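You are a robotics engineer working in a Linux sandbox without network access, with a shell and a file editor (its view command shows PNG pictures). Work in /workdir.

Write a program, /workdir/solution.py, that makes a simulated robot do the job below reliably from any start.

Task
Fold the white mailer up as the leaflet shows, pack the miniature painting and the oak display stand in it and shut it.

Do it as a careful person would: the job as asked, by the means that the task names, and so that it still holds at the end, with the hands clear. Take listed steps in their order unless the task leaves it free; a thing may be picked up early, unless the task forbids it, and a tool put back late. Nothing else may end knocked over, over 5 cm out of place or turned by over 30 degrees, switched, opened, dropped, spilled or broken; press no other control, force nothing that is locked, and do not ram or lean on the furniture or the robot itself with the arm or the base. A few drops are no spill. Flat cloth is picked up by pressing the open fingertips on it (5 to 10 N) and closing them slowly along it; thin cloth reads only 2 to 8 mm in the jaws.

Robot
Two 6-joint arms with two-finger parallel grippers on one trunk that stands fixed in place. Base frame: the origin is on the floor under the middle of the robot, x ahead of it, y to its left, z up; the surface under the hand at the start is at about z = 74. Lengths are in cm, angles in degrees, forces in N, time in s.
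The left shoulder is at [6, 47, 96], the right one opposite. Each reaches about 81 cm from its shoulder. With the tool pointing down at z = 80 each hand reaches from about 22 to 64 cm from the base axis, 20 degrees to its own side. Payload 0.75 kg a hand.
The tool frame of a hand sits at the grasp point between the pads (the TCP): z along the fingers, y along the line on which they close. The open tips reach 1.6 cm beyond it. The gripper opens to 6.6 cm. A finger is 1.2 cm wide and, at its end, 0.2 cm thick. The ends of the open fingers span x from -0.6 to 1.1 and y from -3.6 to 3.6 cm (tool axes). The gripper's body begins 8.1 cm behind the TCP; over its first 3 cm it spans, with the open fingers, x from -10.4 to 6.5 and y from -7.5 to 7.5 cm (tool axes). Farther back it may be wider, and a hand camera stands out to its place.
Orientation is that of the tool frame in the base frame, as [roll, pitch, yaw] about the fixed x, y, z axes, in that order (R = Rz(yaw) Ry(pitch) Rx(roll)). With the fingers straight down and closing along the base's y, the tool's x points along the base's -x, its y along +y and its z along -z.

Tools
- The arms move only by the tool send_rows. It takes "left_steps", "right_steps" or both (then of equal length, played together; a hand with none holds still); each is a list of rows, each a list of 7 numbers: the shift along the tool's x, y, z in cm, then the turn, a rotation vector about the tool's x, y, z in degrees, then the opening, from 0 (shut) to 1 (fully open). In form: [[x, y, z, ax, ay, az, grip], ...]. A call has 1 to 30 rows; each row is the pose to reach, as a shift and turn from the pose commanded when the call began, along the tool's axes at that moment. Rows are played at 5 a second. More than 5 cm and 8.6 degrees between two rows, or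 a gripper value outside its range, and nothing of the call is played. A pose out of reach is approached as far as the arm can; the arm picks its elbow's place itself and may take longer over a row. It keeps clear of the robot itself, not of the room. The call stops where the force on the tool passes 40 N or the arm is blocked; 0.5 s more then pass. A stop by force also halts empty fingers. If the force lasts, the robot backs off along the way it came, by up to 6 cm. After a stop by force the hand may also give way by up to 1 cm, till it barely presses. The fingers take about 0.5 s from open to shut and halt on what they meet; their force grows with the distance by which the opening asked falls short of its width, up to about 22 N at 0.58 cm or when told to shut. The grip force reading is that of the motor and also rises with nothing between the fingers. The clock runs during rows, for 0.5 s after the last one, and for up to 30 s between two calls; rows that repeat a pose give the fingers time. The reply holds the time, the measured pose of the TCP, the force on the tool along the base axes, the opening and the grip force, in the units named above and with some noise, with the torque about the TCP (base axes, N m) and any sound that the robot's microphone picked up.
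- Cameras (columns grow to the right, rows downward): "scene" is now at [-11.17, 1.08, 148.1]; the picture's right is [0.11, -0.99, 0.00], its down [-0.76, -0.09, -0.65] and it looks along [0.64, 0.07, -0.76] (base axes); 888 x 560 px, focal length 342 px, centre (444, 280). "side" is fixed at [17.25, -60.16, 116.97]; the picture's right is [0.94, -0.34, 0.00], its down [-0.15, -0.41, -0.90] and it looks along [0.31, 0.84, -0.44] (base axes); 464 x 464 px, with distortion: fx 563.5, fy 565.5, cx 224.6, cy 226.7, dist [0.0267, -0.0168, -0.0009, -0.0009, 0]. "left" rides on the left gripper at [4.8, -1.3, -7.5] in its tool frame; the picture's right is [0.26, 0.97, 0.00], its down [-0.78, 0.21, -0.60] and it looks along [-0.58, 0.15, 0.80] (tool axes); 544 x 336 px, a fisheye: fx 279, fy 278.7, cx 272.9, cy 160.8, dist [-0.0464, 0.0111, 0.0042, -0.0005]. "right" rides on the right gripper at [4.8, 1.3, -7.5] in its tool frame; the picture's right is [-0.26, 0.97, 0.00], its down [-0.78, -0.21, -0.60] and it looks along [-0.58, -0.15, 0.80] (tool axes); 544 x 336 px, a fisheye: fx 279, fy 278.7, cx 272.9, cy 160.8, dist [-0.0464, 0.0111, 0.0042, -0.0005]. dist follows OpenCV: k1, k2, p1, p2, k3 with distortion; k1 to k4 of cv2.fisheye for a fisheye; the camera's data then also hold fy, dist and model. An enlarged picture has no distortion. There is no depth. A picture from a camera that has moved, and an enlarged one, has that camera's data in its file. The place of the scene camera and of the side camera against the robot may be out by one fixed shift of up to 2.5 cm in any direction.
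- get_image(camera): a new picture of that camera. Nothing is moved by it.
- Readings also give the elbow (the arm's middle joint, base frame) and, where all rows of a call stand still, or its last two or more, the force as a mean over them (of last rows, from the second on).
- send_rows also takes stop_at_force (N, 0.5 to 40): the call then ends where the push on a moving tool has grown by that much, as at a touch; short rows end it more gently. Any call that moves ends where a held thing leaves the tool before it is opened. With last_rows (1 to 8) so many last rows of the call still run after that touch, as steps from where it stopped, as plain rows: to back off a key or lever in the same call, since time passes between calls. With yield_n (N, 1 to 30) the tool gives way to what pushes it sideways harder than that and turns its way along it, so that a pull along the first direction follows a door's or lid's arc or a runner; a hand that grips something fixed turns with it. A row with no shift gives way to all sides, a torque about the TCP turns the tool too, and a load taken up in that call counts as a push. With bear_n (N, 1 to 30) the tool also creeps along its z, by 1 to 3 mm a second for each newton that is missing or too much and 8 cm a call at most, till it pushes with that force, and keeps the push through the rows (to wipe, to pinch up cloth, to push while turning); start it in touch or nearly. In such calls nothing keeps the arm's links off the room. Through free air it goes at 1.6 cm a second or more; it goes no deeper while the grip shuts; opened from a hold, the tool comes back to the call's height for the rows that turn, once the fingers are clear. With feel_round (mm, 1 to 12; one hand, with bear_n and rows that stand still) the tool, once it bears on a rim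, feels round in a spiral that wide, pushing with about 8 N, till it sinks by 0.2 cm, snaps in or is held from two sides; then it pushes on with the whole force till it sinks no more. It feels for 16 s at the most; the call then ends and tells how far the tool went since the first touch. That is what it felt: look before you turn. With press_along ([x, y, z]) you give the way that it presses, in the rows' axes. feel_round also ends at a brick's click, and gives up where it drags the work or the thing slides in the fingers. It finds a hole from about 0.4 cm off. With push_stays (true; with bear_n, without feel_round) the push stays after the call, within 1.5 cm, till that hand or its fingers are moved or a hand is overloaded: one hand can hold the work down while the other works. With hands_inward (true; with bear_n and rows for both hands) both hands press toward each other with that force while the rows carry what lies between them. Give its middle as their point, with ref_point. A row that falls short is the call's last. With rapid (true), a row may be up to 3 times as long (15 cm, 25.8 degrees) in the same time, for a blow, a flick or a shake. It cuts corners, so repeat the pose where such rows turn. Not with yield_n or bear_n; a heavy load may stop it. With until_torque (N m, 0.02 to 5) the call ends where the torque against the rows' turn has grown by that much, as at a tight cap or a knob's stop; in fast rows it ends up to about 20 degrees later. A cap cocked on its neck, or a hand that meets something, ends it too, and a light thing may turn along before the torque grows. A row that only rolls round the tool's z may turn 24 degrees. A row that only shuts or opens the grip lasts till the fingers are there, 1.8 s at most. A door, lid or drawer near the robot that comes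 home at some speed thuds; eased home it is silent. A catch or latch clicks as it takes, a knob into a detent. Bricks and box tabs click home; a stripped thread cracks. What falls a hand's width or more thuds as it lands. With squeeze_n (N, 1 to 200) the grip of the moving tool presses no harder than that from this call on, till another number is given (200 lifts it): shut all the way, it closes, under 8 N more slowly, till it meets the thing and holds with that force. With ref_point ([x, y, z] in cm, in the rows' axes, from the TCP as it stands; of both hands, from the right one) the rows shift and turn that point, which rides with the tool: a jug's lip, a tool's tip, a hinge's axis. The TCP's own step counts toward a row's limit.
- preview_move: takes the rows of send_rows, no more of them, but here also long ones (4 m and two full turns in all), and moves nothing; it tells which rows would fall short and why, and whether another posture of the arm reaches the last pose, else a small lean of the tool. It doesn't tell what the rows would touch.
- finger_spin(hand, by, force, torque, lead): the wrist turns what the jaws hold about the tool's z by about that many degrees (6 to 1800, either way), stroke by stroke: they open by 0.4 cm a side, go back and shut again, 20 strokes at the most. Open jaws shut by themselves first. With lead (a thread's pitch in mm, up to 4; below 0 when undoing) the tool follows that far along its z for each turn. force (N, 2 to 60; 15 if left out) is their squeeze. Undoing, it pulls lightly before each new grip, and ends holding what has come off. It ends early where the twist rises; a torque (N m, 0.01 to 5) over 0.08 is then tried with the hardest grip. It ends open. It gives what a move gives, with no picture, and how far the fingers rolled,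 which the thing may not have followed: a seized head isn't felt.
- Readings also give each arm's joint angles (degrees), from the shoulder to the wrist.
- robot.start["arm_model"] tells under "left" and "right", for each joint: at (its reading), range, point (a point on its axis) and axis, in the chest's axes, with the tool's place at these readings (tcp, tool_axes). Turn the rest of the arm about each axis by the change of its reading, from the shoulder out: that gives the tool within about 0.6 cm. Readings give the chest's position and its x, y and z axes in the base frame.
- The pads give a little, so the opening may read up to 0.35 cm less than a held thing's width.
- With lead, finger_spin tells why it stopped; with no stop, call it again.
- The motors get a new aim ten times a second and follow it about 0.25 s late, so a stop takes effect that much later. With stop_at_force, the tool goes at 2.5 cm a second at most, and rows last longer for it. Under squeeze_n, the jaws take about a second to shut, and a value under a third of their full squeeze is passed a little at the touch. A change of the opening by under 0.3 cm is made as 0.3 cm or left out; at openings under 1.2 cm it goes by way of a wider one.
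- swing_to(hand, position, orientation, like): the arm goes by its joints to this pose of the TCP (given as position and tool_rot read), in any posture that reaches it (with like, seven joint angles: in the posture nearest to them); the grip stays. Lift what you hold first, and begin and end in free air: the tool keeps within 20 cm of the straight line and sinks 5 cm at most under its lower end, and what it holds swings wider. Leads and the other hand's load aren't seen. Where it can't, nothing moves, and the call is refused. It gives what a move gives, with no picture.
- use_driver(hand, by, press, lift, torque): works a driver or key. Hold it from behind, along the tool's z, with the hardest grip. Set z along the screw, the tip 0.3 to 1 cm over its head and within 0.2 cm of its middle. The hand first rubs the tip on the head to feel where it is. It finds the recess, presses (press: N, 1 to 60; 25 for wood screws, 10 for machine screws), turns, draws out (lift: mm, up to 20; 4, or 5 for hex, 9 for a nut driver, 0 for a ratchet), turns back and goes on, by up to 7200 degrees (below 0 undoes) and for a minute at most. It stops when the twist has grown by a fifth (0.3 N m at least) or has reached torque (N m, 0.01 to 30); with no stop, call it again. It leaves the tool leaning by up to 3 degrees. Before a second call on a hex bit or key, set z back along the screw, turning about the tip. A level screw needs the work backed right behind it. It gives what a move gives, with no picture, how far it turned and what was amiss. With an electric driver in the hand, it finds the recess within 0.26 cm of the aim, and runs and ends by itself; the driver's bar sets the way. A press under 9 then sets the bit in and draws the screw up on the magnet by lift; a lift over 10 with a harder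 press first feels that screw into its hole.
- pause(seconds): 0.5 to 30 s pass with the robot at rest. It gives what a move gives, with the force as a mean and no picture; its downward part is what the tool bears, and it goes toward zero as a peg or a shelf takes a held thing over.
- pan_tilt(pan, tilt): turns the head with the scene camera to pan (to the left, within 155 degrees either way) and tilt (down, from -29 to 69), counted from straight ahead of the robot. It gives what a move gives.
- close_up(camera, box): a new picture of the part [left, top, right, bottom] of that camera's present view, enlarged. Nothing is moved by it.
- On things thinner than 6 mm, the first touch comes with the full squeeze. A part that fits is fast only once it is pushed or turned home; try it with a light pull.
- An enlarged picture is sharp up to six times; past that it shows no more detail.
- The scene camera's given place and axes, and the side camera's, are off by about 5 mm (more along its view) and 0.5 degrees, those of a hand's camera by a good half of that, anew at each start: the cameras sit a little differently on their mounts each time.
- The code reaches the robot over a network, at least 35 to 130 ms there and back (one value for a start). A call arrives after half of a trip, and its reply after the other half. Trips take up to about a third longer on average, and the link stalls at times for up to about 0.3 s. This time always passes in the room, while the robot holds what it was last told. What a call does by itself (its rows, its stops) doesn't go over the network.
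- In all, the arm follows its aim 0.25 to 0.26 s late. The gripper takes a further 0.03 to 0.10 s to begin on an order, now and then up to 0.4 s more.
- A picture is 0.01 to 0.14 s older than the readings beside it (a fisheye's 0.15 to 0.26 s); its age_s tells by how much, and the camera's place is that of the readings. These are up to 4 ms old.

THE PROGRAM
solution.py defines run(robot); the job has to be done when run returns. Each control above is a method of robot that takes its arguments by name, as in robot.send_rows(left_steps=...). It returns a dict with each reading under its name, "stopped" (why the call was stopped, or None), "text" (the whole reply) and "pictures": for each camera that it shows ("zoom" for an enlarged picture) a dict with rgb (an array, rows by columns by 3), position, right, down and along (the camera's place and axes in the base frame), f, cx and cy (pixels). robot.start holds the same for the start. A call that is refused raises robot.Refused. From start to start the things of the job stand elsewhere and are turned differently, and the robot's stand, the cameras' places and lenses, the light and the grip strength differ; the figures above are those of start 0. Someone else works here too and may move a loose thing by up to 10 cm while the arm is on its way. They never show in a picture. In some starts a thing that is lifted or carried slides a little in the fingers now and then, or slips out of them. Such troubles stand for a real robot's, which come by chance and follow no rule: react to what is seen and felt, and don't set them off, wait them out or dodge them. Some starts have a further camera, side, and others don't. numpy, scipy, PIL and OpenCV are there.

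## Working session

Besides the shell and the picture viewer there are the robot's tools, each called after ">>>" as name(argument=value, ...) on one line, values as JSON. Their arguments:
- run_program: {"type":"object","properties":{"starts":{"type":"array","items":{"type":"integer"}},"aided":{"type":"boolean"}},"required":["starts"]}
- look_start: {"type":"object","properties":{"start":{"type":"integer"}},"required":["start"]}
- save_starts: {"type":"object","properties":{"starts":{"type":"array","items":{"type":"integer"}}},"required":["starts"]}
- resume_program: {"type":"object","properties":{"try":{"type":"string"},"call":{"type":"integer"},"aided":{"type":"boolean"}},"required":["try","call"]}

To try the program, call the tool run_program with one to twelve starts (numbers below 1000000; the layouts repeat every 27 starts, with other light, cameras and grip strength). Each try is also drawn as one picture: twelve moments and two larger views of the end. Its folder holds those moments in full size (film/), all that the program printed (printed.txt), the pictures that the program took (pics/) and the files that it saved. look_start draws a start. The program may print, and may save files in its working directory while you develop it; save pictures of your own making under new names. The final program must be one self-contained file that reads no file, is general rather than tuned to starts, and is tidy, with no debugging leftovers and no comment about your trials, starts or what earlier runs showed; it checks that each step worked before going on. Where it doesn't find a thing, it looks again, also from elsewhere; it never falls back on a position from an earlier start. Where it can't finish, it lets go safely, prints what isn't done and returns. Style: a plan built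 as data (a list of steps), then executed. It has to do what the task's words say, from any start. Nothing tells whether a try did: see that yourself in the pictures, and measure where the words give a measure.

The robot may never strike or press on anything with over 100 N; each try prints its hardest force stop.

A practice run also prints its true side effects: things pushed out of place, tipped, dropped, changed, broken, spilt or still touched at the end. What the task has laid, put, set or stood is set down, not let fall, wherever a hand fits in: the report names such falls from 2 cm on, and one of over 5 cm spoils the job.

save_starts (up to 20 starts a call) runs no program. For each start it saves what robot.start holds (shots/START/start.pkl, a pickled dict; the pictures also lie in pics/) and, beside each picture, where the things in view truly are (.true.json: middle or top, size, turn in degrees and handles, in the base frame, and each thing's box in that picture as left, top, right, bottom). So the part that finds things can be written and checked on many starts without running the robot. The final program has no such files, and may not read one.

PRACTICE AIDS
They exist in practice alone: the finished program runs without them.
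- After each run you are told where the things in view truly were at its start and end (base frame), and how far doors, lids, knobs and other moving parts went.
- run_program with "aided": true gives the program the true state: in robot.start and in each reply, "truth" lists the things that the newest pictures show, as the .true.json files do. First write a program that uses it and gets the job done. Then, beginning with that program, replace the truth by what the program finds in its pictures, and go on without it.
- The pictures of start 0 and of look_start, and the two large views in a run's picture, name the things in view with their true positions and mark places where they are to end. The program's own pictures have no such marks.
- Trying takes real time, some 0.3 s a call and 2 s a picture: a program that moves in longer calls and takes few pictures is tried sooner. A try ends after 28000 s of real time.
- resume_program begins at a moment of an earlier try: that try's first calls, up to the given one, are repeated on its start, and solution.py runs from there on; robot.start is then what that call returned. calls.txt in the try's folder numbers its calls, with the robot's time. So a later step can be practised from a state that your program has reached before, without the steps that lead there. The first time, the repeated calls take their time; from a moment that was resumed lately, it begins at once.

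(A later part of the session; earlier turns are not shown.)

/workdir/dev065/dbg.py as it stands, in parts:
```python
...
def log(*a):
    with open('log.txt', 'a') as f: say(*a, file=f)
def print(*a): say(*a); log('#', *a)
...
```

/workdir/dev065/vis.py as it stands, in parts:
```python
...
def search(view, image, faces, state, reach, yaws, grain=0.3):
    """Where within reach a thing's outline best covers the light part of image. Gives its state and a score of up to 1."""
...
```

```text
truly, parts that move: white mailer right back ear turns from 90 (shut) to 0 (open) degrees: 0 at the start, -1.2 to 138.2 on the way, 89.5 at the end; white mailer left inner wall turns from 90 (shut) to 0 (open) degrees: 0 at the start, 0 to 109.5 on the way, 98.7 at the end; white mailer right lid wing turns from 90 (shut) to 0 (open) degrees: 0 at the start, -0.3 to 161.5 on the way, 96.7 at the end; white mailer back wall turns from 90 (shut) to 0 (open) degrees: -0 at the start, -0 to 137 on the way, 91.1 at the end; white mailer left wall top turns from 90 (shut) to 0 (open) degrees: 0 at the start, -0.1 to 97.9 on the way, 80.5 at the end; white mailer right outer wall turns from 90 (shut) to 0 (open) degrees: -0 at the start, -0 to 90.4 on the way, 89.6 at the end; white mailer lid turns from 90 (shut) to 0 (open) degrees: -0 at the start, -2.7 to 91.3 on the way, 91.3 at the end; white mailer right wall top turns from 90 (shut) to 0 (open) degrees: 0 at the start, -0.1 to 98.1 on the way, 81.7 at the end
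All done.

start 152: the program ran to its end; ended at 1421 s after 835 calls; force stops 0; side effects: none; picture: runs/067_start152/film.png
truly, at the start (base frame, cm): white mailer middle [29.1, 8.7, 74.1], turned -112.0 degrees; miniature painting middle [42.1, 37.2, 74.9], turned -59.0 degrees; white mailer inside top [29.5, 8.6, 74.3], turned -112.0 degrees; oak display stand middle [39.0, -20.9, 74.8], turned -100.0 degrees; white mailer left inner wall middle [36.0, 26.2, 74.1], turned to 0.0 degrees (shut 90.0, open 0.0); white mailer right back ear middle [32.8, -5.1, 74.1], turned to 0.0 degrees (shut 90.0, open 0.0); white mailer right wall top middle [23.4, -5.8, 74.1], turned to 0.0 degrees (shut 90.0, open 0.0); white mailer right outer wall middle [24.6, -2.7, 74.1], turned to -0.0 degrees (shut 90.0, open 0.0); white mailer left wall top middle [34.8, 23.2, 74.1], turned to 0.0 degrees (shut 90.0, open 0.0); white mailer right inner wall middle [22.2, -8.8, 74.1], turned to 0.0 degrees (shut 90.0, open 0.0); white mailer left outer wall middle [33.6, 20.2, 74.1], turned to -0.0 degrees (shut 90.0, open 0.0); white mailer right lid wing middle [41.2, -7.2, 74.1], turned to 0.0 degrees (shut 90.0, open 0.0); white mailer left front ear middle [25.4, 22.5, 74.1], turned to -0.0 degrees (shut 90.0, open 0.0); white mailer right front ear middle [17.0, 1.2, 74.1], turned to -0.0 degrees (shut 90.0, open 0.0); white mailer back wall middle [37.1, 5.6, 74.1], turned to -0.0 degrees (shut 90.0, open 0.0); white mailer left back ear middle [41.2, 16.3, 74.1], turned to 0.0 degrees (shut 90.0, open 0.0)
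truly, at the end (base frame, cm): white mailer middle [39.1, 3.5, 74.2], turned -85.0 degrees; miniature painting middle [42.7, 48.9, 74.9], turned -1.0 degrees; white mailer inside top [39.5, 3.5, 74.3], turned -85.0 degrees; oak display stand middle [48.0, -25.8, 74.8], turned 180.0 degrees; white mailer left lid wing middle [45.7, 14.4, 85.5], turned to -2.6 degrees (shut 90.0, open 0.0); white mailer left inner wall middle [37.5, 22.0, 75.3], turned to 23.6 degrees (shut 90.0, open 0.0); white mailer right inner wall middle [40.7, -15.2, 74.9], turned to 14.1 degrees (shut 90.0, open 0.0); white mailer left wall top middle [37.7, 19.0, 74.2], turned to 0.2 degrees (shut 90.0, open 0.0); white mailer right lid wing middle [47.3, -6.2, 85.5], turned to 0.0 degrees (shut 90.0, open 0.0); white mailer right wall top middle [40.4, -12.1, 74.2], turned to 0.2 degrees (shut 90.0, open 0.0); white mailer left front ear middle [34.8, 12.3, 77.2], turned to 85.0 degrees (shut 90.0, open 0.0); white mailer left back ear middle [41.9, 13.0, 77.3], turned to 82.8 degrees (shut 90.0, open 0.0); white mailer left outer wall middle [38.0, 15.7, 74.2], turned to 0.0 degrees (shut 90.0, open 0.0); white mailer right front ear middle [36.3, -5.8, 77.3], turned to 90.1 degrees (shut 90.0, open 0.0); white mailer right outer wall middle [40.1, -8.8, 74.2], turned to -0.0 degrees (shut 90.0, open 0.0); white mailer right back ear middle [43.5, -5.6, 77.3], turned to 80.3 degrees (shut 90.0, open 0.0)
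truly, parts that move: white mailer left inner wall turns from 90 (shut) to 0 (open) degrees: 0 at the start, 0 to 51.5 on the way, 23.6 at the end; white mailer right back ear turns from 90 (shut) to 0 (open) degrees: 0 at the start, -1.3 to 134.9 on the way, 80.3 at the end; white mailer right wall top turns from 90 (shut) to 0 (open) degrees: 0 at the start, -0.2 to 0.3 on the way, 0.2 at the end; white mailer right outer wall turns from 90 (shut) to 0 (open) degrees: -0 at the start, -0 to 0.2 on the way, -0 at the end; white mailer left wall top turns from 90 (shut) to 0 (open) degrees: 0 at the start, -0.1 to 0.7 on the way, 0.2 at the end; white mailer right inner wall turns from 90 (shut) to 0 (open) degrees: 0 at the start, 0 to 14.2 on the way, 14.1 at the end; white mailer left outer wall turns from 90 (shut) to 0 (open) degrees: -0 at the start, -0 to 0.2 on the way, 0 at the end; white mailer right lid wing turns from 90 (shut) to 0 (open) degrees: 0 at the start, 0 to 0 on the way, 0 at the end
Try 1 to fold and lock the left side: the front and back walls do not stand upright
Try 2 to fold and lock the left side: the front and back walls do not stand upright
Try 3 to fold and lock the left side: the front and back walls do not stand upright
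Try 4 to fold and lock the left side: the front and back walls do not stand upright
Try 5 to fold and lock the left side: the front and back walls do not stand upright
Not done: 14 fold and lock the left side

start 153: the program ran to its end; ended at 1404 s after 699 calls; force stops 0; side effects: none; picture: runs/067_start153/film.png
truly, at the start (base frame, cm): white mailer middle [28.9, 15.0, 74.1], turned -122.0 degrees; miniature painting middle [32.8, 42.5, 74.9], turned 77.0 degrees; white mailer inside top [29.3, 14.8, 74.3], turned -122.0 degrees; oak display stand middle [41.1, -13.1, 74.8], turned 19.0 degrees; white mailer right back ear middle [30.0, 0.8, 74.1], turned to 0.0 degrees (shut 90.0, open 0.0); white mailer left inner wall middle [39.0, 30.9, 74.1], turned to 0.0 degrees (shut 90.0, open 0.0); white mailer right outer wall middle [22.4, 4.6, 74.1], turned to -0.0 degrees (shut 90.0, open 0.0); white mailer right wall top middle [20.6, 1.8, 74.1], turned to 0.0 degrees (shut 90.0, open 0.0); white mailer left wall top middle [37.3, 28.2, 74.1], turned to 0.0 degrees (shut 90.0, open 0.0); white mailer back wall middle [36.2, 10.4, 74.1], turned to -0.0 degrees (shut 90.0, open 0.0); white mailer right lid wing middle [37.9, -2.9, 74.1], turned to 0.0 degrees (shut 90.0, open 0.0); white mailer right inner wall middle [18.9, -0.9, 74.1], turned to 0.0 degrees (shut 90.0, open 0.0); white mailer left outer wall middle [35.5, 25.4, 74.1], turned to -0.0 degrees (shut 90.0, open 0.0); white mailer left front ear middle [27.9, 29.3, 74.1], turned to -0.0 degrees (shut 90.0, open 0.0); white mailer lid middle [43.3, 5.9, 74.1], turned to -0.0 degrees (shut 90.0, open 0.0); white mailer right front ear middle [15.6, 9.8, 74.1], turned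 to -0.0 degrees (shut 90.0, open 0.0)
truly, at the end (base frame, cm): white mailer middle [37.5, 4.4, 74.1], turned -90.0 degrees; miniature painting middle [38.0, 7.2, 75.2], turned -180.0 degrees; white mailer inside top [37.9, 4.4, 74.3], turned -90.0 degrees; oak display stand middle [38.6, 1.2, 75.1], turned -180.0 degrees; white mailer left wall top middle [37.5, 13.4, 80.1], turned to 80.1 degrees (shut 90.0, open 0.0); white mailer left outer wall middle [37.5, 13.8, 77.1], turned to 89.6 degrees (shut 90.0, open 0.0); white mailer left front ear middle [34.3, 13.4, 77.0], turned to 89.5 degrees (shut 90.0, open 0.0); white mailer left inner wall middle [37.5, 13.1, 77.3], turned to 99.1 degrees (shut 90.0, open 0.0); white mailer left lid wing middle [37.6, 12.4, 77.7], turned to 95.3 degrees (shut 90.0, open 0.0); white mailer left back ear middle [40.6, 13.4, 76.9], turned to 89.5 degrees (shut 90.0, open 0.0); paint rag middle [48.6, -49.8, 92.3], its own corners [[48.4, -51.4, 91.4], [41.8, -59.9, 91.1], [35.6, -44.0, 91.6], [59.3, -41.1, 91.3]], 49% lying open; white mailer right wall top middle [37.5, -4.6, 80.1], turned to 80.5 degrees (shut 90.0, open 0.0); white mailer right outer wall middle [37.5, -4.9, 77.1], turned to 89.6 degrees (shut 90.0, open 0.0); white mailer right front ear middle [34.3, -4.6, 77.0], turned to 89.5 degrees (shut 90.0, open 0.0); white mailer right inner wall middle [37.5, -4.2, 77.3], turned to 98.7 degrees (shut 90.0, open 0.0); white mailer right back ear middle [40.6, -4.6, 76.9], turned to 89.5 degrees (shut 90.0, open 0.0)
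truly, parts that move: white mailer right back ear turns from 90 (shut) to 0 (open) degrees: 0 at the start, -1.2 to 137.6 on the way, 89.5 at the end; white mailer left inner wall turns from 90 (shut) to 0 (open) degrees: 0 at the start, 0 to 108.4 on the way, 99.1 at the end; white mailer right outer wall turns from 90 (shut) to 0 (open) degrees: -0 at the start, -0 to 90.4 on the way, 89.6 at the end; white mailer right wall top turns from 90 (shut) to 0 (open) degrees: 0 at the start, -0.2 to 98.1 on the way, 80.5 at the end; white mailer left wall top turns from 90 (shut) to 0 (open) degrees: 0 at the start, -0.2 to 95.5 on the way, 80.1 at the end; white mailer back wall turns from 90 (shut) to 0 (open) degrees: -0 at the start, -0 to 138.1 on the way, 91.1 at the end; white mailer right lid wing turns from 90 (shut) to 0 (open) degrees: 0 at the start, 0 to 158.8 on the way, 94.8 at the end; white mailer right inner wall turns from 90 (shut) to 0 (open) degrees: 0 at the start, 0 to 107.5 on the way, 98.7 at the end
All done.

start 181: the program ran to its end; ended at 1349 s after 815 calls; force stops 0; side effects: none; picture: runs/067_start181/film.png
truly, at the start (base frame, cm): white mailer middle [32.3, 6.8, 74.1], turned -110.0 degrees; miniature painting middle [52.6, 30.0, 74.9], turned 148.0 degrees; white mailer inside top [32.6, 6.7, 74.3], turned -110.0 degrees; oak display stand middle [33.9, -21.3, 74.8], turned -28.0 degrees; white mailer left inner wall middle [38.7, 24.5, 74.1], turned to 0.0 degrees (shut 90.0, open 0.0); white mailer left wall top middle [37.6, 21.4, 74.1], turned to 0.0 degrees (shut 90.0, open 0.0); white mailer right outer wall middle [28.1, -4.8, 74.1], turned to -0.0 degrees (shut 90.0, open 0.0); white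 mailer right wall top middle [27.0, -7.9, 74.1], turned to 0.0 degrees (shut 90.0, open 0.0); white mailer left outer wall middle [36.4, 18.4, 74.1], turned to -0.0 degrees (shut 90.0, open 0.0); white mailer right inner wall middle [25.9, -10.9, 74.1], turned to 0.0 degrees (shut 90.0, open 0.0); white mailer right back ear middle [36.3, -6.9, 74.1], turned to 0.0 degrees (shut 90.0, open 0.0); white mailer right front ear middle [20.4, -1.1, 74.1], turned to -0.0 degrees (shut 90.0, open 0.0); white mailer left back ear middle [44.1, 14.7, 74.1], turned to 0.0 degrees (shut 90.0, open 0.0); white mailer left front ear middle [28.2, 20.5, 74.1], turned to -0.0 degrees (shut 90.0, open 0.0); white mailer back wall middle [40.4, 3.9, 74.1], turned to -0.0 degrees (shut 90.0, open 0.0); white mailer front wall middle [24.2, 9.7, 74.1], turned to 0.0 degrees (shut 90.0, open 0.0)
truly, at the end (base frame, cm): white mailer middle [38.4, 3.9, 74.1], turned -87.0 degrees; miniature painting middle [41.2, 49.5, 74.9], turned 180.0 degrees; white mailer inside top [38.8, 3.9, 74.3], turned -87.0 degrees; oak display stand middle [48.1, -25.4, 74.8], turned 1.0 degrees; white mailer left inner wall middle [37.3, 22.4, 75.3], turned to 23.3 degrees (shut 90.0, open 0.0); white mailer left lid wing middle [45.5, 14.7, 85.4], turned to -2.6 degrees (shut 90.0, open 0.0); white mailer right inner wall middle [39.4, -14.7, 75.3], turned to 23.0 degrees (shut 90.0, open 0.0); white mailer left wall top middle [37.5, 19.5, 74.2], turned to 0.3 degrees (shut 90.0, open 0.0); white mailer right lid wing middle [46.6, -6.0, 85.5], turned to 0.0 degrees (shut 90.0, open 0.0); white mailer right wall top middle [39.3, -11.7, 74.2], turned to 0.2 degrees (shut 90.0, open 0.0); white mailer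 left front ear middle [34.4, 12.8, 77.2], turned to 87.0 degrees (shut 90.0, open 0.0); white mailer left outer wall middle [37.7, 16.2, 74.2], turned to 0.0 degrees (shut 90.0, open 0.0); white mailer left back ear middle [41.5, 13.4, 77.3], turned to 82.8 degrees (shut 90.0, open 0.0); white mailer right outer wall middle [39.1, -8.4, 74.2], turned to 0.0 degrees (shut 90.0, open 0.0); white mailer right front ear middle [35.4, -5.3, 77.2], turned to 88.7 degrees (shut 90.0, open 0.0); white mailer right back ear middle [42.6, -5.2, 77.3], turned to 81.8 degrees (shut 90.0, open 0.0)
truly, parts that move: white mailer left inner wall turns from 90 (shut) to 0 (open) degrees: 0 at the start, 0 to 52.6 on the way, 23.3 at the end; white mailer left wall top turns from 90 (shut) to 0 (open) degrees: 0 at the start, -0.1 to 0.3 on the way, 0.3 at the end; white mailer right outer wall turns from 90 (shut) to 0 (open) degrees: -0 at the start, -0 to 0.5 on the way, 0 at the end; white mailer right wall top turns from 90 (shut) to 0 (open) degrees: 0 at the start, -0.2 to 0.3 on the way, 0.2 at the end; white mailer left outer wall turns from 90 (shut) to 0 (open) degrees: -0 at the start, -0.3 to 0.4 on the way, 0 at the end; white mailer right inner wall turns from 90 (shut) to 0 (open) degrees: 0 at the start, -0.1 to 52.4 on the way, 23 at the end; white mailer right back ear turns from 90 (shut) to 0 (open) degrees: 0 at the start, -1.3 to 137.3 on the way, 81.8 at the end; white mailer right front ear turns from 90 (shut) to 0 (open) degrees: -0 at the start, -6.7 to 148.6 on the way, 88.7 at the end
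Try 1 to fold and lock the left side: the front and back walls do not stand upright
Try 2 to fold and lock the left side: the front and back walls do not stand upright
Try 3 to fold and lock the left side: the front and back walls do not stand upright
Try 4 to fold and lock the left side: the front and back walls do not stand upright
Try 5 to fold and lock the left side: the front and back walls do not stand upright
Not done: 14 fold and lock the left side

start 182: the program ran to its end; ended at 1355 s after 704 calls; force stops 0; side effects: none; picture: runs/067_start182/film.png
truly, at the start (base frame, cm): white mailer middle [34.6, 16.7, 74.1], turned -109.0 degrees; miniature painting middle [42.9, 51.7, 74.9], turned -26.0 degrees; white mailer inside top [35.0, 16.5, 74.3], turned -109.0 degrees; oak display stand middle [33.7, -27.3, 74.8], turned 5.0 degrees; white mailer right inner wall middle [28.3, -1.1, 74.1], turned to 0.0 degrees (shut 90.0, open 0.0); white mailer right wall top middle [29.4, 2.0, 74.1], turned to 0.0 degrees (shut 90.0, open 0.0); white mailer right outer wall middle [30.5, 5.1, 74.1], turned to -0.0 degrees (shut 90.0, open 0.0); white mailer right front ear middle [22.8, 8.7, 74.1], turned to -0.0 degrees (shut 90.0, open 0.0); white mailer right back ear middle [38.7, 3.0, 74.1], turned to 0.0 degrees (shut 90.0, open 0.0); white mailer right lid wing middle [47.3, 1.2, 74.1], turned to 0.0 degrees (shut 90.0, open 0.0); white mailer front wall middle [26.5, 19.5, 74.1], turned to 0.0 degrees (shut 90.0, open 0.0); white mailer back wall middle [42.7, 13.8, 74.1], turned to -0.0 degrees (shut 90.0, open 0.0); white mailer left front ear middle [30.4, 30.3, 74.1], turned to -0.0 degrees (shut 90.0, open 0.0);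 white mailer left inner wall middle [40.9, 34.4, 74.1], turned to 0.0 degrees (shut 90.0, open 0.0); white mailer left wall top middle [39.8, 31.4, 74.1], turned to 0.0 degrees (shut 90.0, open 0.0); white mailer left outer wall middle [38.7, 28.3, 74.1], turned to -0.0 degrees (shut 90.0, open 0.0)
truly, at the end (base frame, cm): white mailer middle [37.4, 4.3, 74.1], turned -91.0 degrees; miniature painting middle [37.9, 7.2, 75.2], turned 179.0 degrees; white mailer inside top [37.8, 4.3, 74.3], turned -91.0 degrees; oak display stand middle [37.9, 1.1, 75.1], turned 0.0 degrees; white mailer left wall top middle [37.5, 13.4, 80.1], turned to 79.7 degrees (shut 90.0, open 0.0); white mailer left outer wall middle [37.5, 13.7, 77.1], turned to 89.6 degrees (shut 90.0, open 0.0); white mailer left front ear middle [34.3, 13.4, 77.0], turned to 89.5 degrees (shut 90.0, open 0.0); white mailer left inner wall middle [37.5, 13.0, 77.3], turned to 99.5 degrees (shut 90.0, open 0.0); white mailer left lid wing middle [37.6, 12.3, 77.7], turned to 95.5 degrees (shut 90.0, open 0.0); white mailer left back ear middle [40.6, 13.3, 76.9], turned to 89.5 degrees (shut 90.0, open 0.0); white mailer right wall top middle [37.2, -4.7, 80.1], turned to 82.0 degrees (shut 90.0, open 0.0); white mailer right outer wall middle [37.2, -5.0, 77.1], turned to 89.6 degrees (shut 90.0, open 0.0); white mailer right front ear middle [34.0, -4.6, 77.0], turned to 89.5 degrees (shut 90.0, open 0.0); white mailer right inner wall middle [37.2, -4.3, 77.2], turned to 97.3 degrees (shut 90.0, open 0.0); white mailer right back ear middle [40.3, -4.7, 76.9], turned to 89.5 degrees (shut 90.0, open 0.0); white mailer right lid wing middle [37.3, -3.6, 77.7], turned to 97.0 degrees (shut 90.0, open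 0.0)
truly, parts that move: white mailer right inner wall turns from 90 (shut) to 0 (open) degrees: 0 at the start, 0 to 109.6 on the way, 97.3 at the end; white mailer right wall top turns from 90 (shut) to 0 (open) degrees: 0 at the start, -0.1 to 98.1 on the way, 82 at the end; white mailer right outer wall turns from 90 (shut) to 0 (open) degrees: -0 at the start, -0 to 90.4 on the way, 89.6 at the end; white mailer right front ear turns from 90 (shut) to 0 (open) degrees: -0 at the start, -6.7 to 144.7 on the way, 89.5 at the end; white mailer right back ear turns from 90 (shut) to 0 (open) degrees: 0 at the start, -1.3 to 137.1 on the way, 89.5 at the end; white mailer right lid wing turns from 90 (shut) to 0 (open) degrees: 0 at the start, 0 to 162 on the way, 97 at the end; white mailer front wall turns from 90 (shut) to 0 (open) degrees: 0 at the start, 0 to 139.5 on the way, 89.3 at the end; white mailer back wall turns from 90 (shut) to 0 (open) degrees: -0 at the start, -0 to 136.7 on the way, 91.1 at the end
Try 1 to raise the front wall: the front is at 52 degrees
All done.
```

```bash
cd /workdir; for k in 27 152 181 58; do echo "--- $k"; awk '/^== 14/{f=1} /^# Try 1 to fold and lock/{f=0} f' runs/067_start$k/log.txt | grep -v -E 'land:|aside|hold:|touched|unbrace:3|left ok' | cut -c1-170 | head -24; done
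```

```text
--- 27
== 14 fold and lock the left side t=777
781 drag:17 l -13.10,-1.74,9.09 m0.1,-0.3,-0.1 gap0.0 g20 F-11,-10,2 | r 13.07,-2.12,9.05 m-0.1,0.1,-0.0 gap2.65 g0 F11,-11,1 
786 drag:20 l -13.15,-2.04,0.34 m0.1,0.0,-0.0 gap0.0 g20 F-13,-12,20 | r 12.94,-1.81,0.35 m0.1,-0.2,-0.1 gap0.0 g12 F-7,8,6 
787 drag:22 l -13.06,-1.76,0.34 m0.1,-0.2,-0.0 gap0.0 g20 F10,12,1 | r 13.06,-1.38,0.38 m-0.1,-0.6,-0.1 gap0.0 g12 F-10,14,2 box 38.1,4.4,-89
788 drag:24 l -13.06,-1.94,0.34 m0.1,-0.3,-0.0 gap0.0 g20 F8,14,2 | r 13.03,-2.10,0.37 m-0.1,-0.5,-0.1 gap0.0 g12 F-8,12,2 box 37.7,4.3,-90
789 drag:25 l -13.00,-1.96,0.36 m0.0,-0.0,-0.1 gap0.0 g20 F-10,-12,5 | r 12.86,-2.00,0.38 m0.1,0.0,-0.1 gap0.0 g12 F11,-12,6 
790 rise:2 l -13.12,-2.00,7.93 m0.1,-0.0,0.1 gap0.0 g20 F-1,-3,-9 | r 12.89,-1.89,7.79 m0.1,-0.1,0.2 gap0.0 g12 F1,1,-8 
  look#58 scene ok 279 0.79 err 0.01,-0.00,0.00,0.01,0.00,-0.00 at 37.55,4.14,-90.37 off -0.2,-0.3,-0.4 f=74/73 b=69/68 lid=-0/0
807 brace:10 r 9.16,1.42,3.70 m0.1,-0.1,-0.1 gap3.49 g0 F11,-6,7 
808 brace:11 r 9.22,4.47,3.57 m0.1,-0.3,0.0 gap3.49 g0 F14,-9,8 f=92
810 grip:2 r 8.66,4.22,3.79 m0.3,-0.0,-0.2 gap1.68 g0 F2,-0,-8 f=90
814 brace:13 r 8.75,3.75,2.78 m0.2,0.1,-0.4 gap0.27 g10 F11,-10,13 b=80 f=88 RbE=92
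815 grip:2 r 8.86,3.53,2.37 m0.1,0.4,0.0 gap0.21 g25 F-5,-5,16 b=85 f=86 RbE=90
818 rise:2 l -3.61,-2.22,13.89 m0.0,0.0,0.1 gap0.0 g13 F-2,-1,-9 b=90 f=84
  look#60 scene ok 245 0.73 err -0.03,0.01,0.00,-0.00,-0.00,-0.13 at 37.72,4.10,-89.77 off -0.1,-0.3,0.2 f=83/84 b=93/92 lid=-0/0
825 square_walls:11 r 9.10,3.57,2.13 m0.0,0.2,0.4 gap0.21 g25 F1,-4,0 box 38.3,4.3,-90 tilt3 b=92
  look#61 scene ok 230 0.70 err -0.06,-0.00,0.00,0.01,-0.00,0.12 at 38.52,4.13,-90.17 off 0.2,-0.2,-0.2 f=87/84 b=92/92 lid=-2/0
827 square_walls:11 r 9.10,3.08,2.21 m0.0,0.0,0.4 gap0.19 g25 F1,-3,1 box 38.4,4.3,-90 tilt5
  look#62 scene ok 211 0.64 err -0.06,0.06,0.00,0.00,-0.00,0.05 at 38.95,4.10,-90.11 off 0.6,-0.2,-0.1 f=89/84 b=93/92 lid=-4/0
830 unbrace:2 r 9.34,2.82,2.23 m-0.2,-0.1,0.4 gap2.98 g0 F-7,3,-5 box 38.8,4.1,-89 b=81 RbE=83
843 brace:10 r 9.26,1.44,3.65 m0.0,-0.1,-0.0 gap3.46 g0 F11,-7,7 
845 brace:11 r 9.38,4.09,3.59 m-0.1,-0.4,0.0 gap3.46 g0 F12,-9,6 f=89
846 grip:2 r 8.95,3.83,3.60 m0.0,-0.1,0.0 gap1.41 g0 F13,-6,6 f=86 RbE=89
850 brace:13 r 9.09,3.59,2.43 m-0.1,-0.2,-0.0 gap0.29 g10 F14,-11,15 box 39.1,4.0,-88 b=92 RbE=94
--- 152
== 14 fold and lock the left side t=724
740 brace:10 r 9.29,1.59,3.71 m0.0,-0.3,-0.1 gap3.56 g0 F12,-5,6 
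742 brace:11 r 9.18,4.16,3.65 m0.1,0.1,-0.0 gap3.56 g0 F11,-7,7 f=88
743 grip:2 r 9.03,4.30,3.64 m-0.0,-0.1,-0.0 gap1.46 g0 F6,-3,5 f=90 RbE=84
747 brace:13 r 8.99,3.54,2.39 m0.0,0.4,0.0 gap0.25 g12 F11,-12,13 b=87 f=86 RbE=93
749 grip:2 r 8.99,3.51,1.99 m-0.0,0.4,0.4 gap0.22 g18 F13,-12,18 box 38.1,3.9,-88 b=92
752 rise:2 l -3.71,-2.08,13.84 m0.1,-0.1,0.2 gap0.0 g23 F-3,-2,-9 box 38.1,3.9,-87
  look#54 scene ok 213 0.75 err 0.03,-0.00,0.00,0.01,-0.00,-0.09 at 37.74,4.36,-87.52 off -0.5,0.4,-0.5 f=84/84 b=93/92 lid=0/-0
759 square_walls:11 r 9.13,3.21,1.98 m0.0,0.4,0.6 gap0.22 g18 F2,-5,1 RbE=91
  look#55 scene ok 233 0.80 err 0.02,0.00,-0.00,0.01,-0.00,-0.06 at 37.76,4.36,-87.44 off -0.4,0.4,-0.4 f=86/86 b=93/92 lid=-0/-0
762 square_walls:11 r 9.15,3.39,2.06 m0.0,0.3,0.6 gap0.22 g18 F0,-1,0 box 38.4,4.0,-87 tilt2
  look#56 scene ok 242 0.81 err 0.00,0.00,-0.00,0.00,-0.00,-0.02 at 38.09,4.32,-88.05 off -0.4,0.4,-0.0 f=86/86 b=92/91 lid=-0/-0
764 square_walls:11 r 9.17,3.30,2.05 m-0.1,0.3,0.7 gap0.22 g18 F5,-5,3 box 38.6,3.9,-88 b=90 f=83
  look#57 scene ok 236 0.77 err 0.01,-0.00,-0.00,0.01,-0.00,-0.02 at 38.16,4.30,-88.12 off -0.4,0.4,-0.1 f=83/83 b=91/90 lid=-0/-0
766 square_walls:11 r 9.09,3.34,2.16 m-0.0,0.3,0.7 gap0.22 g19 F10,-10,8 b=87
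768 unbrace:2 r 9.28,3.73,2.31 m-0.2,-0.1,0.6 gap3.02 g0 F-8,5,-4 b=82 RbE=80
782 brace:10 r 9.40,1.47,3.66 m-0.1,-0.1,-0.1 gap3.42 g0 F11,-5,6 
783 brace:11 r 9.20,4.29,3.61 m0.1,-0.0,-0.0 gap3.42 g0 F12,-9,7 f=92
785 grip:2 r 8.88,4.38,3.63 m0.1,-0.1,-0.0 gap1.62 g0 F10,-5,6 
788 brace:13 r 8.96,4.03,2.45 m0.0,-0.1,-0.0 gap0.28 g9 F13,-10,14 box 38.6,3.9,-87 b=92 RbE=91
790 grip:2 r 8.98,4.02,2.38 m0.0,-0.1,0.0 gap0.22 g16 F-7,6,4 
793 rise:2 l -3.60,-2.30,13.88 m-0.0,0.1,0.1 gap0.0 g18 F-3,-2,-9 
  look#59 scene ok 240 0.83 err 0.00,0.00,0.00,0.00,-0.00,-0.02 at 38.22,4.30,-87.66 off -0.4,0.4,-0.7 f=91/91 b=93/92 lid=-1/-0
800 unbrace:2 r 9.22,3.89,2.40 m-0.1,0.1,0.0 gap3.02 g0 F4,-1,-0 box 38.9,3.9,-86 b=82 f=87 RbE=80
--- 181
== 14 fold and lock the left side t=681
696 brace:10 r 9.41,1.46,3.66 m-0.1,-0.2,-0.1 gap3.71 g0 F12,-5,7 
698 brace:11 r 9.19,4.19,3.66 m0.1,0.0,-0.1 gap3.71 g0 F13,-8,6 box 37.5,4.0,-89 f=89
700 grip:2 r 8.93,4.40,3.62 m0.1,-0.2,-0.0 gap0.21 g29 F7,-3,6 f=91 RbE=92
702 brace:13 r 8.84,3.50,2.39 m0.2,0.4,0.0 gap0.28 g10 F15,-13,13 b=87 f=86 RbE=94
704 grip:2 r 8.90,3.49,2.19 m0.1,0.4,0.2 gap0.21 g16 F-8,-2,8 b=90 RbE=92
707 rise:2 l -3.55,-1.95,13.76 m-0.1,-0.3,0.2 gap0.0 g22 F-2,-1,-7 box 37.7,4.0,-88
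  look#52 scene ok 225 0.77 err 0.02,0.00,-0.00,0.01,-0.00,-0.06 at 38.01,3.97,-88.71 off 0.3,-0.0,-0.7 f=84/84 b=91/90 lid=0/0
714 square_walls:11 r 9.02,3.39,2.09 m0.1,0.3,0.4 gap0.21 g16 F3,-5,3 box 37.9,4.1,-88 b=91
  look#53 scene ok 243 0.84 err -0.01,0.00,-0.00,0.00,-0.00,-0.01 at 38.24,4.02,-88.56 off 0.3,-0.1,-0.6 f=86/85 b=92/91 lid=-0/0
716 square_walls:11 r 9.08,3.19,2.13 m0.1,0.4,0.5 gap0.21 g16 F2,-5,2 box 37.9,4.1,-88 tilt2
  look#54 scene ok 239 0.79 err -0.00,0.01,0.00,0.00,-0.00,0.00 at 38.44,4.08,-88.64 off 0.5,-0.0,-0.6 f=88/86 b=92/91 lid=-1/0
718 square_walls:11 r 9.15,3.05,2.19 m0.1,0.4,0.5 gap0.21 g17 F1,-3,1 box 38.0,4.1,-88 tilt3
  look#55 scene ok 245 0.80 err -0.08,0.02,-0.00,-0.00,-0.00,0.12 at 38.68,4.11,-88.82 off 0.7,0.0,-0.8 f=89/86 b=93/91 lid=-3/0
720 unbrace:2 r 9.25,3.22,2.32 m-0.0,0.0,0.4 gap3.01 g0 F-2,-0,-3 box 38.3,4.0,-88 b=81 f=83 RbE=82
734 brace:10 r 9.40,1.46,3.65 m-0.1,-0.1,-0.0 gap3.6 g0 F12,-6,7 
735 brace:11 r 9.20,3.74,3.63 m0.1,0.0,-0.0 gap3.6 g0 F12,-9,7 f=86
737 grip:2 r 9.10,3.84,3.67 m-0.1,-0.1,-0.1 gap1.54 g0 F7,-4,4 
740 brace:13 r 9.07,3.43,2.58 m-0.1,0.0,-0.2 gap0.28 g9 F14,-9,16 box 38.5,3.9,-88 b=92 RbE=93
742 grip:2 r 9.05,3.49,2.52 m-0.1,-0.1,-0.1 gap0.24 g17 F12,-10,21 box 38.5,3.9,-87
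745 rise:2 l -3.71,-2.39,13.47 m0.1,0.2,0.5 gap0.0 g24 F-2,-2,-8 
  look#57 scene ok 232 0.79 err -0.01,-0.00,-0.00,0.01,0.00,-0.01 at 38.86,3.93,-87.32 off 0.4,-0.1,-0.3 f=85/85 b=94/92 lid=-1/-0
752 square_walls:11 r 8.95,3.41,2.46 m0.1,-0.1,0.1 gap0.21 g17 F6,-6,5 
  look#58 scene ok 244 0.82 err 0.00,-0.00,0.00,0.01,-0.00,-0.03 at 38.88,3.97,-86.96 off 0.3,-0.0,0.0 f=86/86 b=93/92 lid=-1/-0
--- 58
== 14 fold and lock the left side t=722
737 brace:10 r 9.18,1.51,3.56 m0.1,-0.1,0.0 gap3.58 g0 F13,-7,7 
739 brace:11 r 9.23,4.09,3.74 m0.1,0.1,-0.1 gap3.58 g0 F13,-9,7 f=91
740 grip:2 r 9.01,4.21,3.62 m-0.0,0.0,-0.0 gap1.51 g0 F9,-5,4 
744 brace:13 r 9.01,3.71,2.30 m-0.0,0.2,0.1 gap0.28 g8 F14,-11,10 b=82 RbE=92
746 grip:2 r 9.04,3.69,2.27 m-0.1,0.2,0.1 gap0.2 g20 F-10,3,2 
749 rise:2 l -3.50,-2.12,13.64 m-0.1,-0.1,0.4 gap0.0 g26 F0,-2,-8 
  look#56 scene ok 236 0.81 err -0.02,0.02,-0.01,-0.00,0.00,0.02 at 37.50,3.97,-89.53 off 0.2,0.2,-0.5 f=90/90 b=83/82 lid=-1/-1
756 square_walls:11 r 9.25,3.74,2.28 m-0.1,-0.1,-0.0 gap0.22 g20 F-4,3,17 box 37.3,3.8,-90
  look#57 scene ok 232 0.78 err -0.03,0.03,-0.01,-0.00,0.00,-0.04 at 37.56,3.96,-89.65 off 0.3,0.2,0.3 f=90/90 b=83/82 lid=-1/-1
758 square_walls:11 r 9.27,3.99,2.55 m-0.1,-0.6,-0.5 gap0.22 g20 F-5,8,18 b=77
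  look#58 scene ok 230 0.75 err -0.03,0.06,-0.00,0.00,-0.00,-0.25 at 37.60,3.95,-89.37 off 0.3,0.1,0.6 f=92/92 b=78/77 lid=-1/-1
761 unbrace:2 r 9.10,3.45,2.33 m0.1,-0.1,-0.2 gap3.02 g0 F-2,1,-2 box 37.5,3.7,-90 f=88 RbE=84 RfE=82
  look#59 left NO 34 0.51 err -0.26,0.22,-0.06,0.15,-0.01,-0.37 at 37.60,3.95,-89.37 off 0.1,0.2,0.6
  look#60 scene ok 110 0.46 err -0.32,0.00,0.03,0.03,-0.01,-0.10 at 37.92,3.94,-89.24 off 0.4,0.2,0.8
775 brace:10 r 9.29,1.49,3.69 m-0.0,-0.1,-0.1 gap3.61 g0 F13,-7,6 
776 brace:11 r 9.05,4.07,3.63 m0.2,0.3,-0.0 gap3.61 g0 F15,-13,9 box 37.6,3.7,-89 f=92
778 grip:2 r 8.89,4.31,3.64 m0.1,0.1,-0.0 gap1.88 g0 F9,-8,8 box 37.7,3.8,-88
781 brace:13 r 9.03,3.94,2.21 m-0.0,0.1,0.2 gap0.28 g6 F12,-10,10 b=89 RbE=92
783 grip:2 r 9.04,3.92,2.19 m-0.0,0.1,0.2 gap0.2 g20 F4,-3,2 
786 rise:2 l -3.63,-2.23,13.81 m0.0,0.0,0.2 gap0.0 g20 F0,-1,-8 
  look#61 scene ok 236 0.81 err -0.03,0.00,-0.00,0.01,0.00,0.04 at 38.09,4.03,-88.17 off 0.2,0.2,-0.2 f=92/92 b=90/89 lid=-1/-1
793 unbrace:2 r 9.14,3.81,2.38 m0.0,-0.1,0.0 gap3.0 g0 F-1,0,-1 box 38.3,3.8,-87 b=80 f=87 RbE=84
806 brace:10 r 9.30,1.45,3.62 m-0.0,-0.0,-0.0 gap3.7 g0 F12,-8,7 
```

```bash
cd /workdir && cat > tmp/t5.py <<'EOF'
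import glob,re,sys
for f in sorted(glob.glob(f'/workdir/runs/{sys.argv[1]}/log.txt')):
    out=[]; on=False; pre=''
    for l in open(f):
        m=re.search(r'scene ok.* f=(\d+)/(\d+) b=(\d+)/(\d+)',l)
        if m and not on: pre=f'({m[2]},{m[4]})'
        if 'brace:11' in l: on=True; out.append('\n     '*(len(out)>0 and len(' '.join(out).split('\n')[-1])>130)+f'|{pre if not out else ""}')
        if re.search('unbrace|raise_side|roll_side',l): on=False
        if on and m and 'out=' not in l: out.append(f'{m[1]}/{m[2]},{m[3]}/{m[4]}')
    print(f.split('/')[-2][4:],' '.join(out))
EOF
python3 tmp/t5.py '06[57]*'; awk '/^== 10/{f=1} /^== 14/{f=0} f' runs/067_start27/log.txt | grep -E '^==| (f|b)=' | cut -c1-175 | sed -E 's/ m[-0-9.,]+ gap[0-9.]+ g[0-9]+//; s/err [-0-9.,]+ at [-0-9.,]+ off [-0-9.,]+//'
```

```text
start1 |(73,69) 86/86,86/85
start10 |(74,69) 87/87,88/87
start13 |(76,66) 83/84,88/86 84/84,87/86 85/84,87/85
start15 |(74,69) 88/88,87/86
start16 |(73,69) 88/89,88/88
start2 |(76,67) 87/88,85/84
start8 |(75,67) 88/88,88/87 | 88/88,93/92 89/88,93/92 | 89/90,93/92 | 90/89,92/92 | 88/88,91/92 89/88,92/92 89/88,92/92 | 86/85,85/86
start9 |(74,67) 85/85,90/89
start119 |(75,68) 88/88,87/86
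start120 |(74,67) 84/84,90/88 86/84,89/88
start152 |(74,69) 84/84,93/92 86/86,93/92 86/86,92/91 83/83,91/90 | 91/91,93/92 | 83/83,93/92 85/85,93/92 83/83,93/92 83/83,89/88 | 89/89,93/92 
     | 84/84,93/92 85/85,93/92 83/83,92/92 83/83,89/89 | 84/84,93/92 84/84,93/92 83/83,92/92 83/83,90/90 | 89/89,93/92 | 83/83,93/92 85/85,93/92 84/84,92/92 83/83,90/89 
     | 84/84,93/92 86/86,93/92 85/85,93/92 83/83,91/90 | 87/87,93/92 88/88,93/92 88/88,93/92 87/86,93/92 | 85/85,93/92 86/86,93/92 84/84,93/92 83/83,91/91 
     | 85/85,93/92 86/86,93/92 86/85,93/92 83/83,91/91 | 87/87,93/92 88/88,93/92 89/88,93/92 | 83/83,93/92 83/83,93/92 83/83,93/92 83/83,90/90 
     | 85/85,93/92 87/87,93/92 86/86,93/92 83/83,92/91
start153 |(75,67) 87/87,86/85
start181 |(74,68) 84/84,91/90 86/85,92/91 88/86,92/91 89/86,93/91 | 85/85,94/92 86/86,93/92 83/83,93/92 83/83,90/89 | 86/86,94/92 87/87,94/92 86/86,93/92 83/83,92/91 
     | 88/88,93/92 | 84/84,93/92 84/84,93/92 83/83,93/92 83/83,89/88 | 86/86,93/92 88/87,93/92 90/87,93/92 | 87/87,93/92 89/89,93/92 
     | 83/83,93/92 84/84,93/92 83/83,93/92 83/83,89/88 | 86/86,93/92 87/87,93/92 86/86,93/92 83/83,92/92 | 87/87,93/92 88/88,93/92 | 83/83,93/92 83/83,93/92 83/83,93/92 83/83,89/88 
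     | 85/85,93/92 86/86,93/92 85/85,92/91 83/83,91/90 | 89/88,93/92 | 83/83,93/92 83/83,93/92 83/83,93/92 83/83,89/89 | 86/86,93/92 86/86,93/92 84/84,93/92 83/83,91/90
start182 |(74,66) 86/87,86/85
start27 |(73,68) 83/84,93/92 87/84,92/92 89/84,93/92 | 84/85,94/92 89/86,93/92 | 83/83,94/92 87/84,92/92 83/83,90/88 83/83,87/86 | 89/89,93/92 
     | 84/83,93/92 84/84,92/92 84/83,89/89 84/83,87/87 | 86/86,93/92 87/87,93/92 87/87,92/91 84/84,91/90 | 89/88,93/92 | 85/85,93/92 86/86,93/92 84/84,91/91 84/83,89/88 
     | 88/88,93/92 89/88,93/92 | 89/89,93/92 | 84/84,93/92 87/85,93/92 89/86,93/92 | 81/80,93/92 81/80,93/92 81/80,92/91 81/80,87/86 
     | 89/88,93/92 | 84/84,93/92 86/85,93/92 84/84,90/89 84/83,88/87 | 87/87,93/92 89/87,93/92
start30 |(75,67) 88/88,88/87
start58 |(74,67) 90/90,83/82 90/90,83/82 92/92,78/77 | 92/92,90/89 | 86/86,93/92 87/87,93/92 87/87,92/92 87/86,92/92 | 90/90,92/92 | 86/86,89/89
start59 |(74,68) 86/86,85/83 86/86,84/82 | 90/90,94/92 | 87/87,89/88
start87 |(73,69) 83/84,90/88 85/84,89/88
start88 |(74,68) 85/85,93/92 87/87,93/92 88/88,93/92 | 86/86,90/89
== 10 fold the back wall up t=493
  look#48 scene ok 293 0.75  f=81/81 b=57/58 lid=-1/1
516 hold:4 r 0.90,-1.22,9.26 F19,-9,-0 b=53
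520 land:3 r 1.07,-1.10,0.34 F-7,1,3 f=80
530 grip:2 l -6.91,10.56,7.92 F8,18,-10 b=57 LW=12
536 fold_back:10 l -6.86,2.59,8.91 F9,15,-10 b=110 LW=6 lid=-3
539 fold_back:11 r 23.20,-6.09,11.12 F-11,7,-5 box 37.2,4.3,-88 b=106 lid=-0
542 fold_back:12 l -6.70,-1.84,6.54 F1,4,11 box 37.0,4.2,-89 b=136 lid=2
  wait b=139 LbE=-6 lid=-0
562 fold_back:14 l -7.05,6.92,9.61 F-6,-14,4 box 37.8,4.4,-88 tilt2 b=80 LbE=-1
563 fold_back:16 l -6.77,6.73,9.66 F-0,3,-6 box 37.7,4.4,-88 b=79 LW=13
  look#50 scene ok 300 0.70  f=78/78 b=79/79 lid=1/1
== 11 flatten the left wing again t=572
595 flatten_wing:9 l -10.86,8.78,11.76 F-8,-21,2 box 37.8,4.6,-88 b=80 LW=-23
  look#52 scene ok 312 0.76  f=78/78 b=81/80 lid=1/0 LW=-1/-2
== 12 fold the right ears in t=613
634 fold_ears:11 r 6.16,3.38,3.20 F9,-8,8 b=71 RbE=137
665 fold_ears:11 r 6.06,-3.53,3.19 F10,-5,7 box 38.4,4.2,-88 f=73 RfE=153
  look#54 scene ok 299 0.80  f=72/72 b=72/71 lid=0/0 RfE=93/92 RbE=83/83
== 13 fold the left ears in t=695
716 fold_ears:11 l -6.03,3.80,3.73 F-9,-10,8 b=68 LbE=139
747 fold_ears:11 l -6.09,-3.57,3.67 F-1,1,5 f=74 LfE=144
  look#56 scene ok 285 0.81  f=74/73 b=69/68 lid=-0/0 LfE=87/87 LbE=85/85
```

```bash
cd /workdir && ls -l --time-style=full-iso runs/067_start*/log.txt runs/066_start8/log.txt runs/066_start8/solution.py runs/067_start27/solution.py | awk '{print $7, $9}' | cut -c1-8,19-; for k in 27 59 88 182; do echo "--- $k"; awk '/^== 6/{f=1} /^== 8/{f=0} f' runs/067_start$k/log.txt | grep -E '^==|^#|straddle:(27|31|33)|scene' | sed -E 's/err [-0-9.,]+ at [-0-9.,]+//' | cut -c1-130; done
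```

```text
05:10:15 runs/066_start8/log.txt
04:53:03 runs/066_start8/solution.py
05:41:43 runs/067_start119/log.txt
05:42:34 runs/067_start120/log.txt
05:44:02 runs/067_start152/log.txt
05:42:45 runs/067_start153/log.txt
05:43:11 runs/067_start181/log.txt
05:42:56 runs/067_start182/log.txt
05:43:42 runs/067_start27/log.txt
05:11:39 runs/067_start27/solution.py
05:41:41 runs/067_start30/log.txt
05:44:46 runs/067_start58/log.txt
05:44:42 runs/067_start59/log.txt
05:42:12 runs/067_start87/log.txt
05:42:43 runs/067_start88/log.txt
--- 27
== 6 lift the front wall off the table t=242
256 straddle:27 l 5.95,-5.37,0.25 o0.11 m0.1,0.1,0.1 gap6.13 g9 F-5,-1,17 
259 straddle:33 l 5.91,-5.52,0.30 o2.57 m0.1,0.2,-0.0 gap4.26 g0 F-17,-3,15 box 33.1,8.5,-68 f=2
  look#34 scene ok 304 0.76  off -0.1,-0.5,-0.3 f=3/2
# Try 1 to lift the front wall off the table: the front is at 3 degrees
  look#35 scene ok 301 0.75  off -0.1,-0.5,-0.3 f=3/2
283 straddle:27 l 5.93,-5.28,0.18 o0.05 m0.1,-0.0,0.1 gap6.22 g9 F-16,-2,15 
287 straddle:33 l 5.90,-5.97,0.28 o2.47 m0.1,0.7,0.0 gap4.28 g0 F-5,-2,14 box 33.1,8.6,-69 f=9
  look#37 scene ok 278 0.70  off -0.0,-0.5,-0.7 f=9/9
== 7 raise the front wall t=297
310 straddle:27 l 5.86,-5.71,0.11 o0.02 m0.1,0.4,0.2 gap5.65 g8 F-11,-1,9 
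315 straddle:33 l 5.83,-5.64,0.28 o4.55 m0.2,0.3,0.0 gap5.5 g8 F-19,-8,17 box 33.7,8.7,-68 f=61
321 straddle:27 l 5.86,-5.58,0.12 o0.00 m0.1,0.3,0.2 gap4.58 g4 F-18,-1,8 box 33.7,8.6,-69 f=34
328 straddle:33 l 5.71,-5.62,0.41 o3.20 m0.3,0.3,-0.1 gap3.61 g2 F-24,-9,10 box 33.4,8.7,-68 f=96
  look#39 scene ok 307 0.80  off -0.0,-0.6,0.3 f=52/52
# Try 1 to raise the front wall: the front is at 52 degrees
  look#40 scene ok 308 0.80  off -0.0,-0.6,0.3 f=52/52
354 straddle:27 l 5.88,-5.64,0.20 o0.09 m0.1,0.3,0.1 gap3.09 g1 F-21,-1,11 box 33.4,8.4,-68 f=55
356 straddle:31 l 5.88,-5.72,0.20 o0.15 m0.1,0.4,0.1 gap1.74 g1 F-11,-1,10 f=68
358 straddle:31 l 5.91,-5.93,0.22 o0.21 m0.1,0.6,0.1 gap0.36 g2 F-12,-2,14 f=82
359 straddle:31 l 5.91,-5.93,0.19 o0.18 m0.1,0.6,0.1 gap0.23 g10 F-16,-3,11 f=86
362 straddle:33 l 6.04,-5.73,0.23 o0.35 m-0.0,0.4,0.1 gap0.29 g12 F-23,-8,14 box 33.5,8.2,-68 f=108
  look#42 scene ok 283 0.76  off -0.1,-0.5,-0.4 f=64/64
--- 59
== 6 lift the front wall off the table t=241
254 straddle:27 l 6.04,-5.26,0.29 o0.12 m-0.0,-0.0,0.0 gap6.16 g9 F4,-0,18 
257 straddle:33 l 5.94,-5.54,0.34 o2.63 m0.1,0.2,-0.0 gap4.28 g0 F-13,-3,14 box 33.1,8.1,-67
  look#34 scene ok 359 0.98  off 0.1,0.2,-0.3 f=1/0
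# Try 1 to lift the front wall off the table: the front is at 1 degrees
  look#35 scene ok 359 0.98  off 0.1,0.2,-0.3 f=1/0
282 straddle:27 l 6.01,-5.31,0.26 o0.08 m-0.0,0.0,0.0 gap6.16 g9 F4,-3,19 
286 straddle:33 l 5.92,-6.09,0.33 o2.47 m0.1,0.8,-0.0 gap4.1 g0 F-6,-4,14 box 33.1,8.2,-67 f=8
  look#37 scene ok 364 0.98  off 0.1,0.1,-0.0 f=9/8
== 7 raise the front wall t=296
309 straddle:27 l 6.02,-5.32,0.29 o0.12 m-0.0,0.0,0.0 gap6.08 g9 F16,-0,15 
313 straddle:33 l 6.07,-5.67,0.43 o4.70 m-0.1,0.4,-0.1 gap5.51 g8 F-15,-9,20 f=61
319 straddle:27 l 6.01,-5.53,0.27 o0.12 m-0.0,0.2,0.0 gap4.9 g3 F-16,-1,8 
324 straddle:33 l 5.78,-5.58,0.47 o3.33 m0.2,0.3,-0.2 gap3.71 g4 F-19,-9,11 box 33.3,8.4,-67 f=96
331 straddle:27 l 5.95,-5.48,0.28 o0.15 m0.0,0.2,0.0 gap4.43 g0 F-6,-1,12 box 33.4,8.2,-67
332 straddle:31 l 5.99,-5.60,0.28 o0.17 m0.0,0.3,0.0 gap3.28 g0 F-15,-3,8 f=53
333 straddle:31 l 6.00,-5.71,0.29 o0.23 m0.0,0.4,0.0 gap1.87 g0 F-8,-2,10 f=66
335 straddle:31 l 5.98,-5.71,0.28 o0.27 m0.0,0.4,0.0 gap0.47 g1 F-16,-4,10 f=80
337 straddle:31 l 6.03,-5.59,0.27 o0.27 m-0.0,0.3,0.0 gap0.25 g11 F-15,-5,10 f=86
340 straddle:33 l 6.03,-5.56,0.32 o0.46 m-0.0,0.3,-0.0 gap0.32 g11 F-20,-8,12 f=107
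  look#39 scene ok 303 0.84  off 0.1,0.1,0.1 f=64/63
--- 88
== 6 lift the front wall off the table t=256
270 straddle:27 l 5.86,-5.28,0.23 o-0.01 m0.1,-0.0,0.1 gap6.19 g8 F1,-2,14 
273 straddle:33 l 5.97,-5.45,0.34 o2.59 m0.0,0.1,-0.0 gap4.24 g0 F-16,-2,16 f=5
  look#36 scene ok 271 0.70  off -0.2,-0.4,-1.2 f=6/5
# Try 1 to lift the front wall off the table: the front is at 6 degrees
  look#37 scene ok 269 0.70  off -0.2,-0.4,-1.2 f=6/5
298 straddle:27 l 5.88,-5.29,0.18 o-0.05 m0.1,-0.0,0.1 gap6.13 g8 F1,-0,13 
301 straddle:33 l 5.99,-5.71,0.32 o2.85 m0.0,0.4,-0.0 gap5.56 g10 F-19,-7,20 box 33.9,8.8,-67 f=34
  look#39 scene ok 266 0.68  off -0.3,-0.4,-1.1 f=14/13
== 7 raise the front wall t=311
325 straddle:27 l 5.85,-5.30,0.12 o-0.10 m0.1,0.0,0.2 gap5.92 g9 F-4,-2,19 
329 straddle:33 l 5.95,-5.72,0.38 o4.45 m0.0,0.4,-0.1 gap5.31 g9 F-15,-9,17 f=66
335 straddle:27 l 5.81,-5.57,0.12 o-0.06 m0.2,0.3,0.2 gap4.24 g3 F-8,-2,9 f=38
344 straddle:33 l 5.65,-5.54,0.38 o3.12 m0.3,0.2,-0.1 gap3.57 g2 F-23,-8,8 box 33.9,9.0,-67 f=97
  look#41 scene ok 278 0.72  off -0.3,-0.5,-0.8 f=53/52
--- 182
== 6 lift the front wall off the table t=233
246 straddle:27 l 5.93,-5.42,0.19 o0.00 m0.1,0.1,0.1 gap6.11 g9 F17,-2,14 
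250 straddle:33 l 5.93,-5.70,0.27 o3.32 m0.1,0.4,0.0 gap5.58 g4 F-20,-6,19 f=34
  look#34 scene ok 314 0.81  off 0.2,-0.2,0.5 f=11/10
== 7 raise the front wall t=259
273 straddle:27 l 5.93,-5.33,0.17 o-0.02 m0.1,0.0,0.1 gap5.97 g10 F16,-1,13 
277 straddle:33 l 5.86,-5.58,0.22 o4.46 m0.1,0.3,0.1 gap5.48 g10 F-23,-10,20 f=64
284 straddle:27 l 5.98,-5.62,0.14 o-0.02 m0.0,0.3,0.2 gap4.75 g1 F-19,-0,9 
291 straddle:33 l 5.66,-5.69,0.31 o3.06 m0.3,0.4,-0.0 gap3.56 g0 F-7,-1,7 box 33.3,9.0,-68 f=98
  look#36 scene ok 304 0.79  off 0.2,-0.1,0.8 f=52/52
# Try 1 to raise the front wall: the front is at 52 degrees
  look#37 scene ok 306 0.79  off 0.2,-0.1,0.8 f=51/52
317 straddle:27 l 5.94,-5.51,0.21 o0.08 m0.1,0.2,0.1 gap3.86 g0 F-6,0,7 
318 straddle:31 l 5.95,-5.69,0.22 o0.13 m0.1,0.4,0.1 gap2.57 g1 F-2,-0,12 f=59
320 straddle:31 l 5.94,-5.77,0.21 o0.17 m0.1,0.5,0.1 gap1.09 g1 F-6,-1,12 box 33.4,8.8,-68 f=74
321 straddle:31 l 5.96,-5.90,0.20 o0.19 m0.0,0.6,0.1 gap0.23 g19 F-14,-4,12 f=86
324 straddle:33 l 6.03,-5.68,0.24 o0.38 m-0.0,0.4,0.1 gap0.33 g10 F-21,-8,11 f=109
  look#39 scene ok 297 0.80  off 0.3,-0.2,0.9 f=66/64
```

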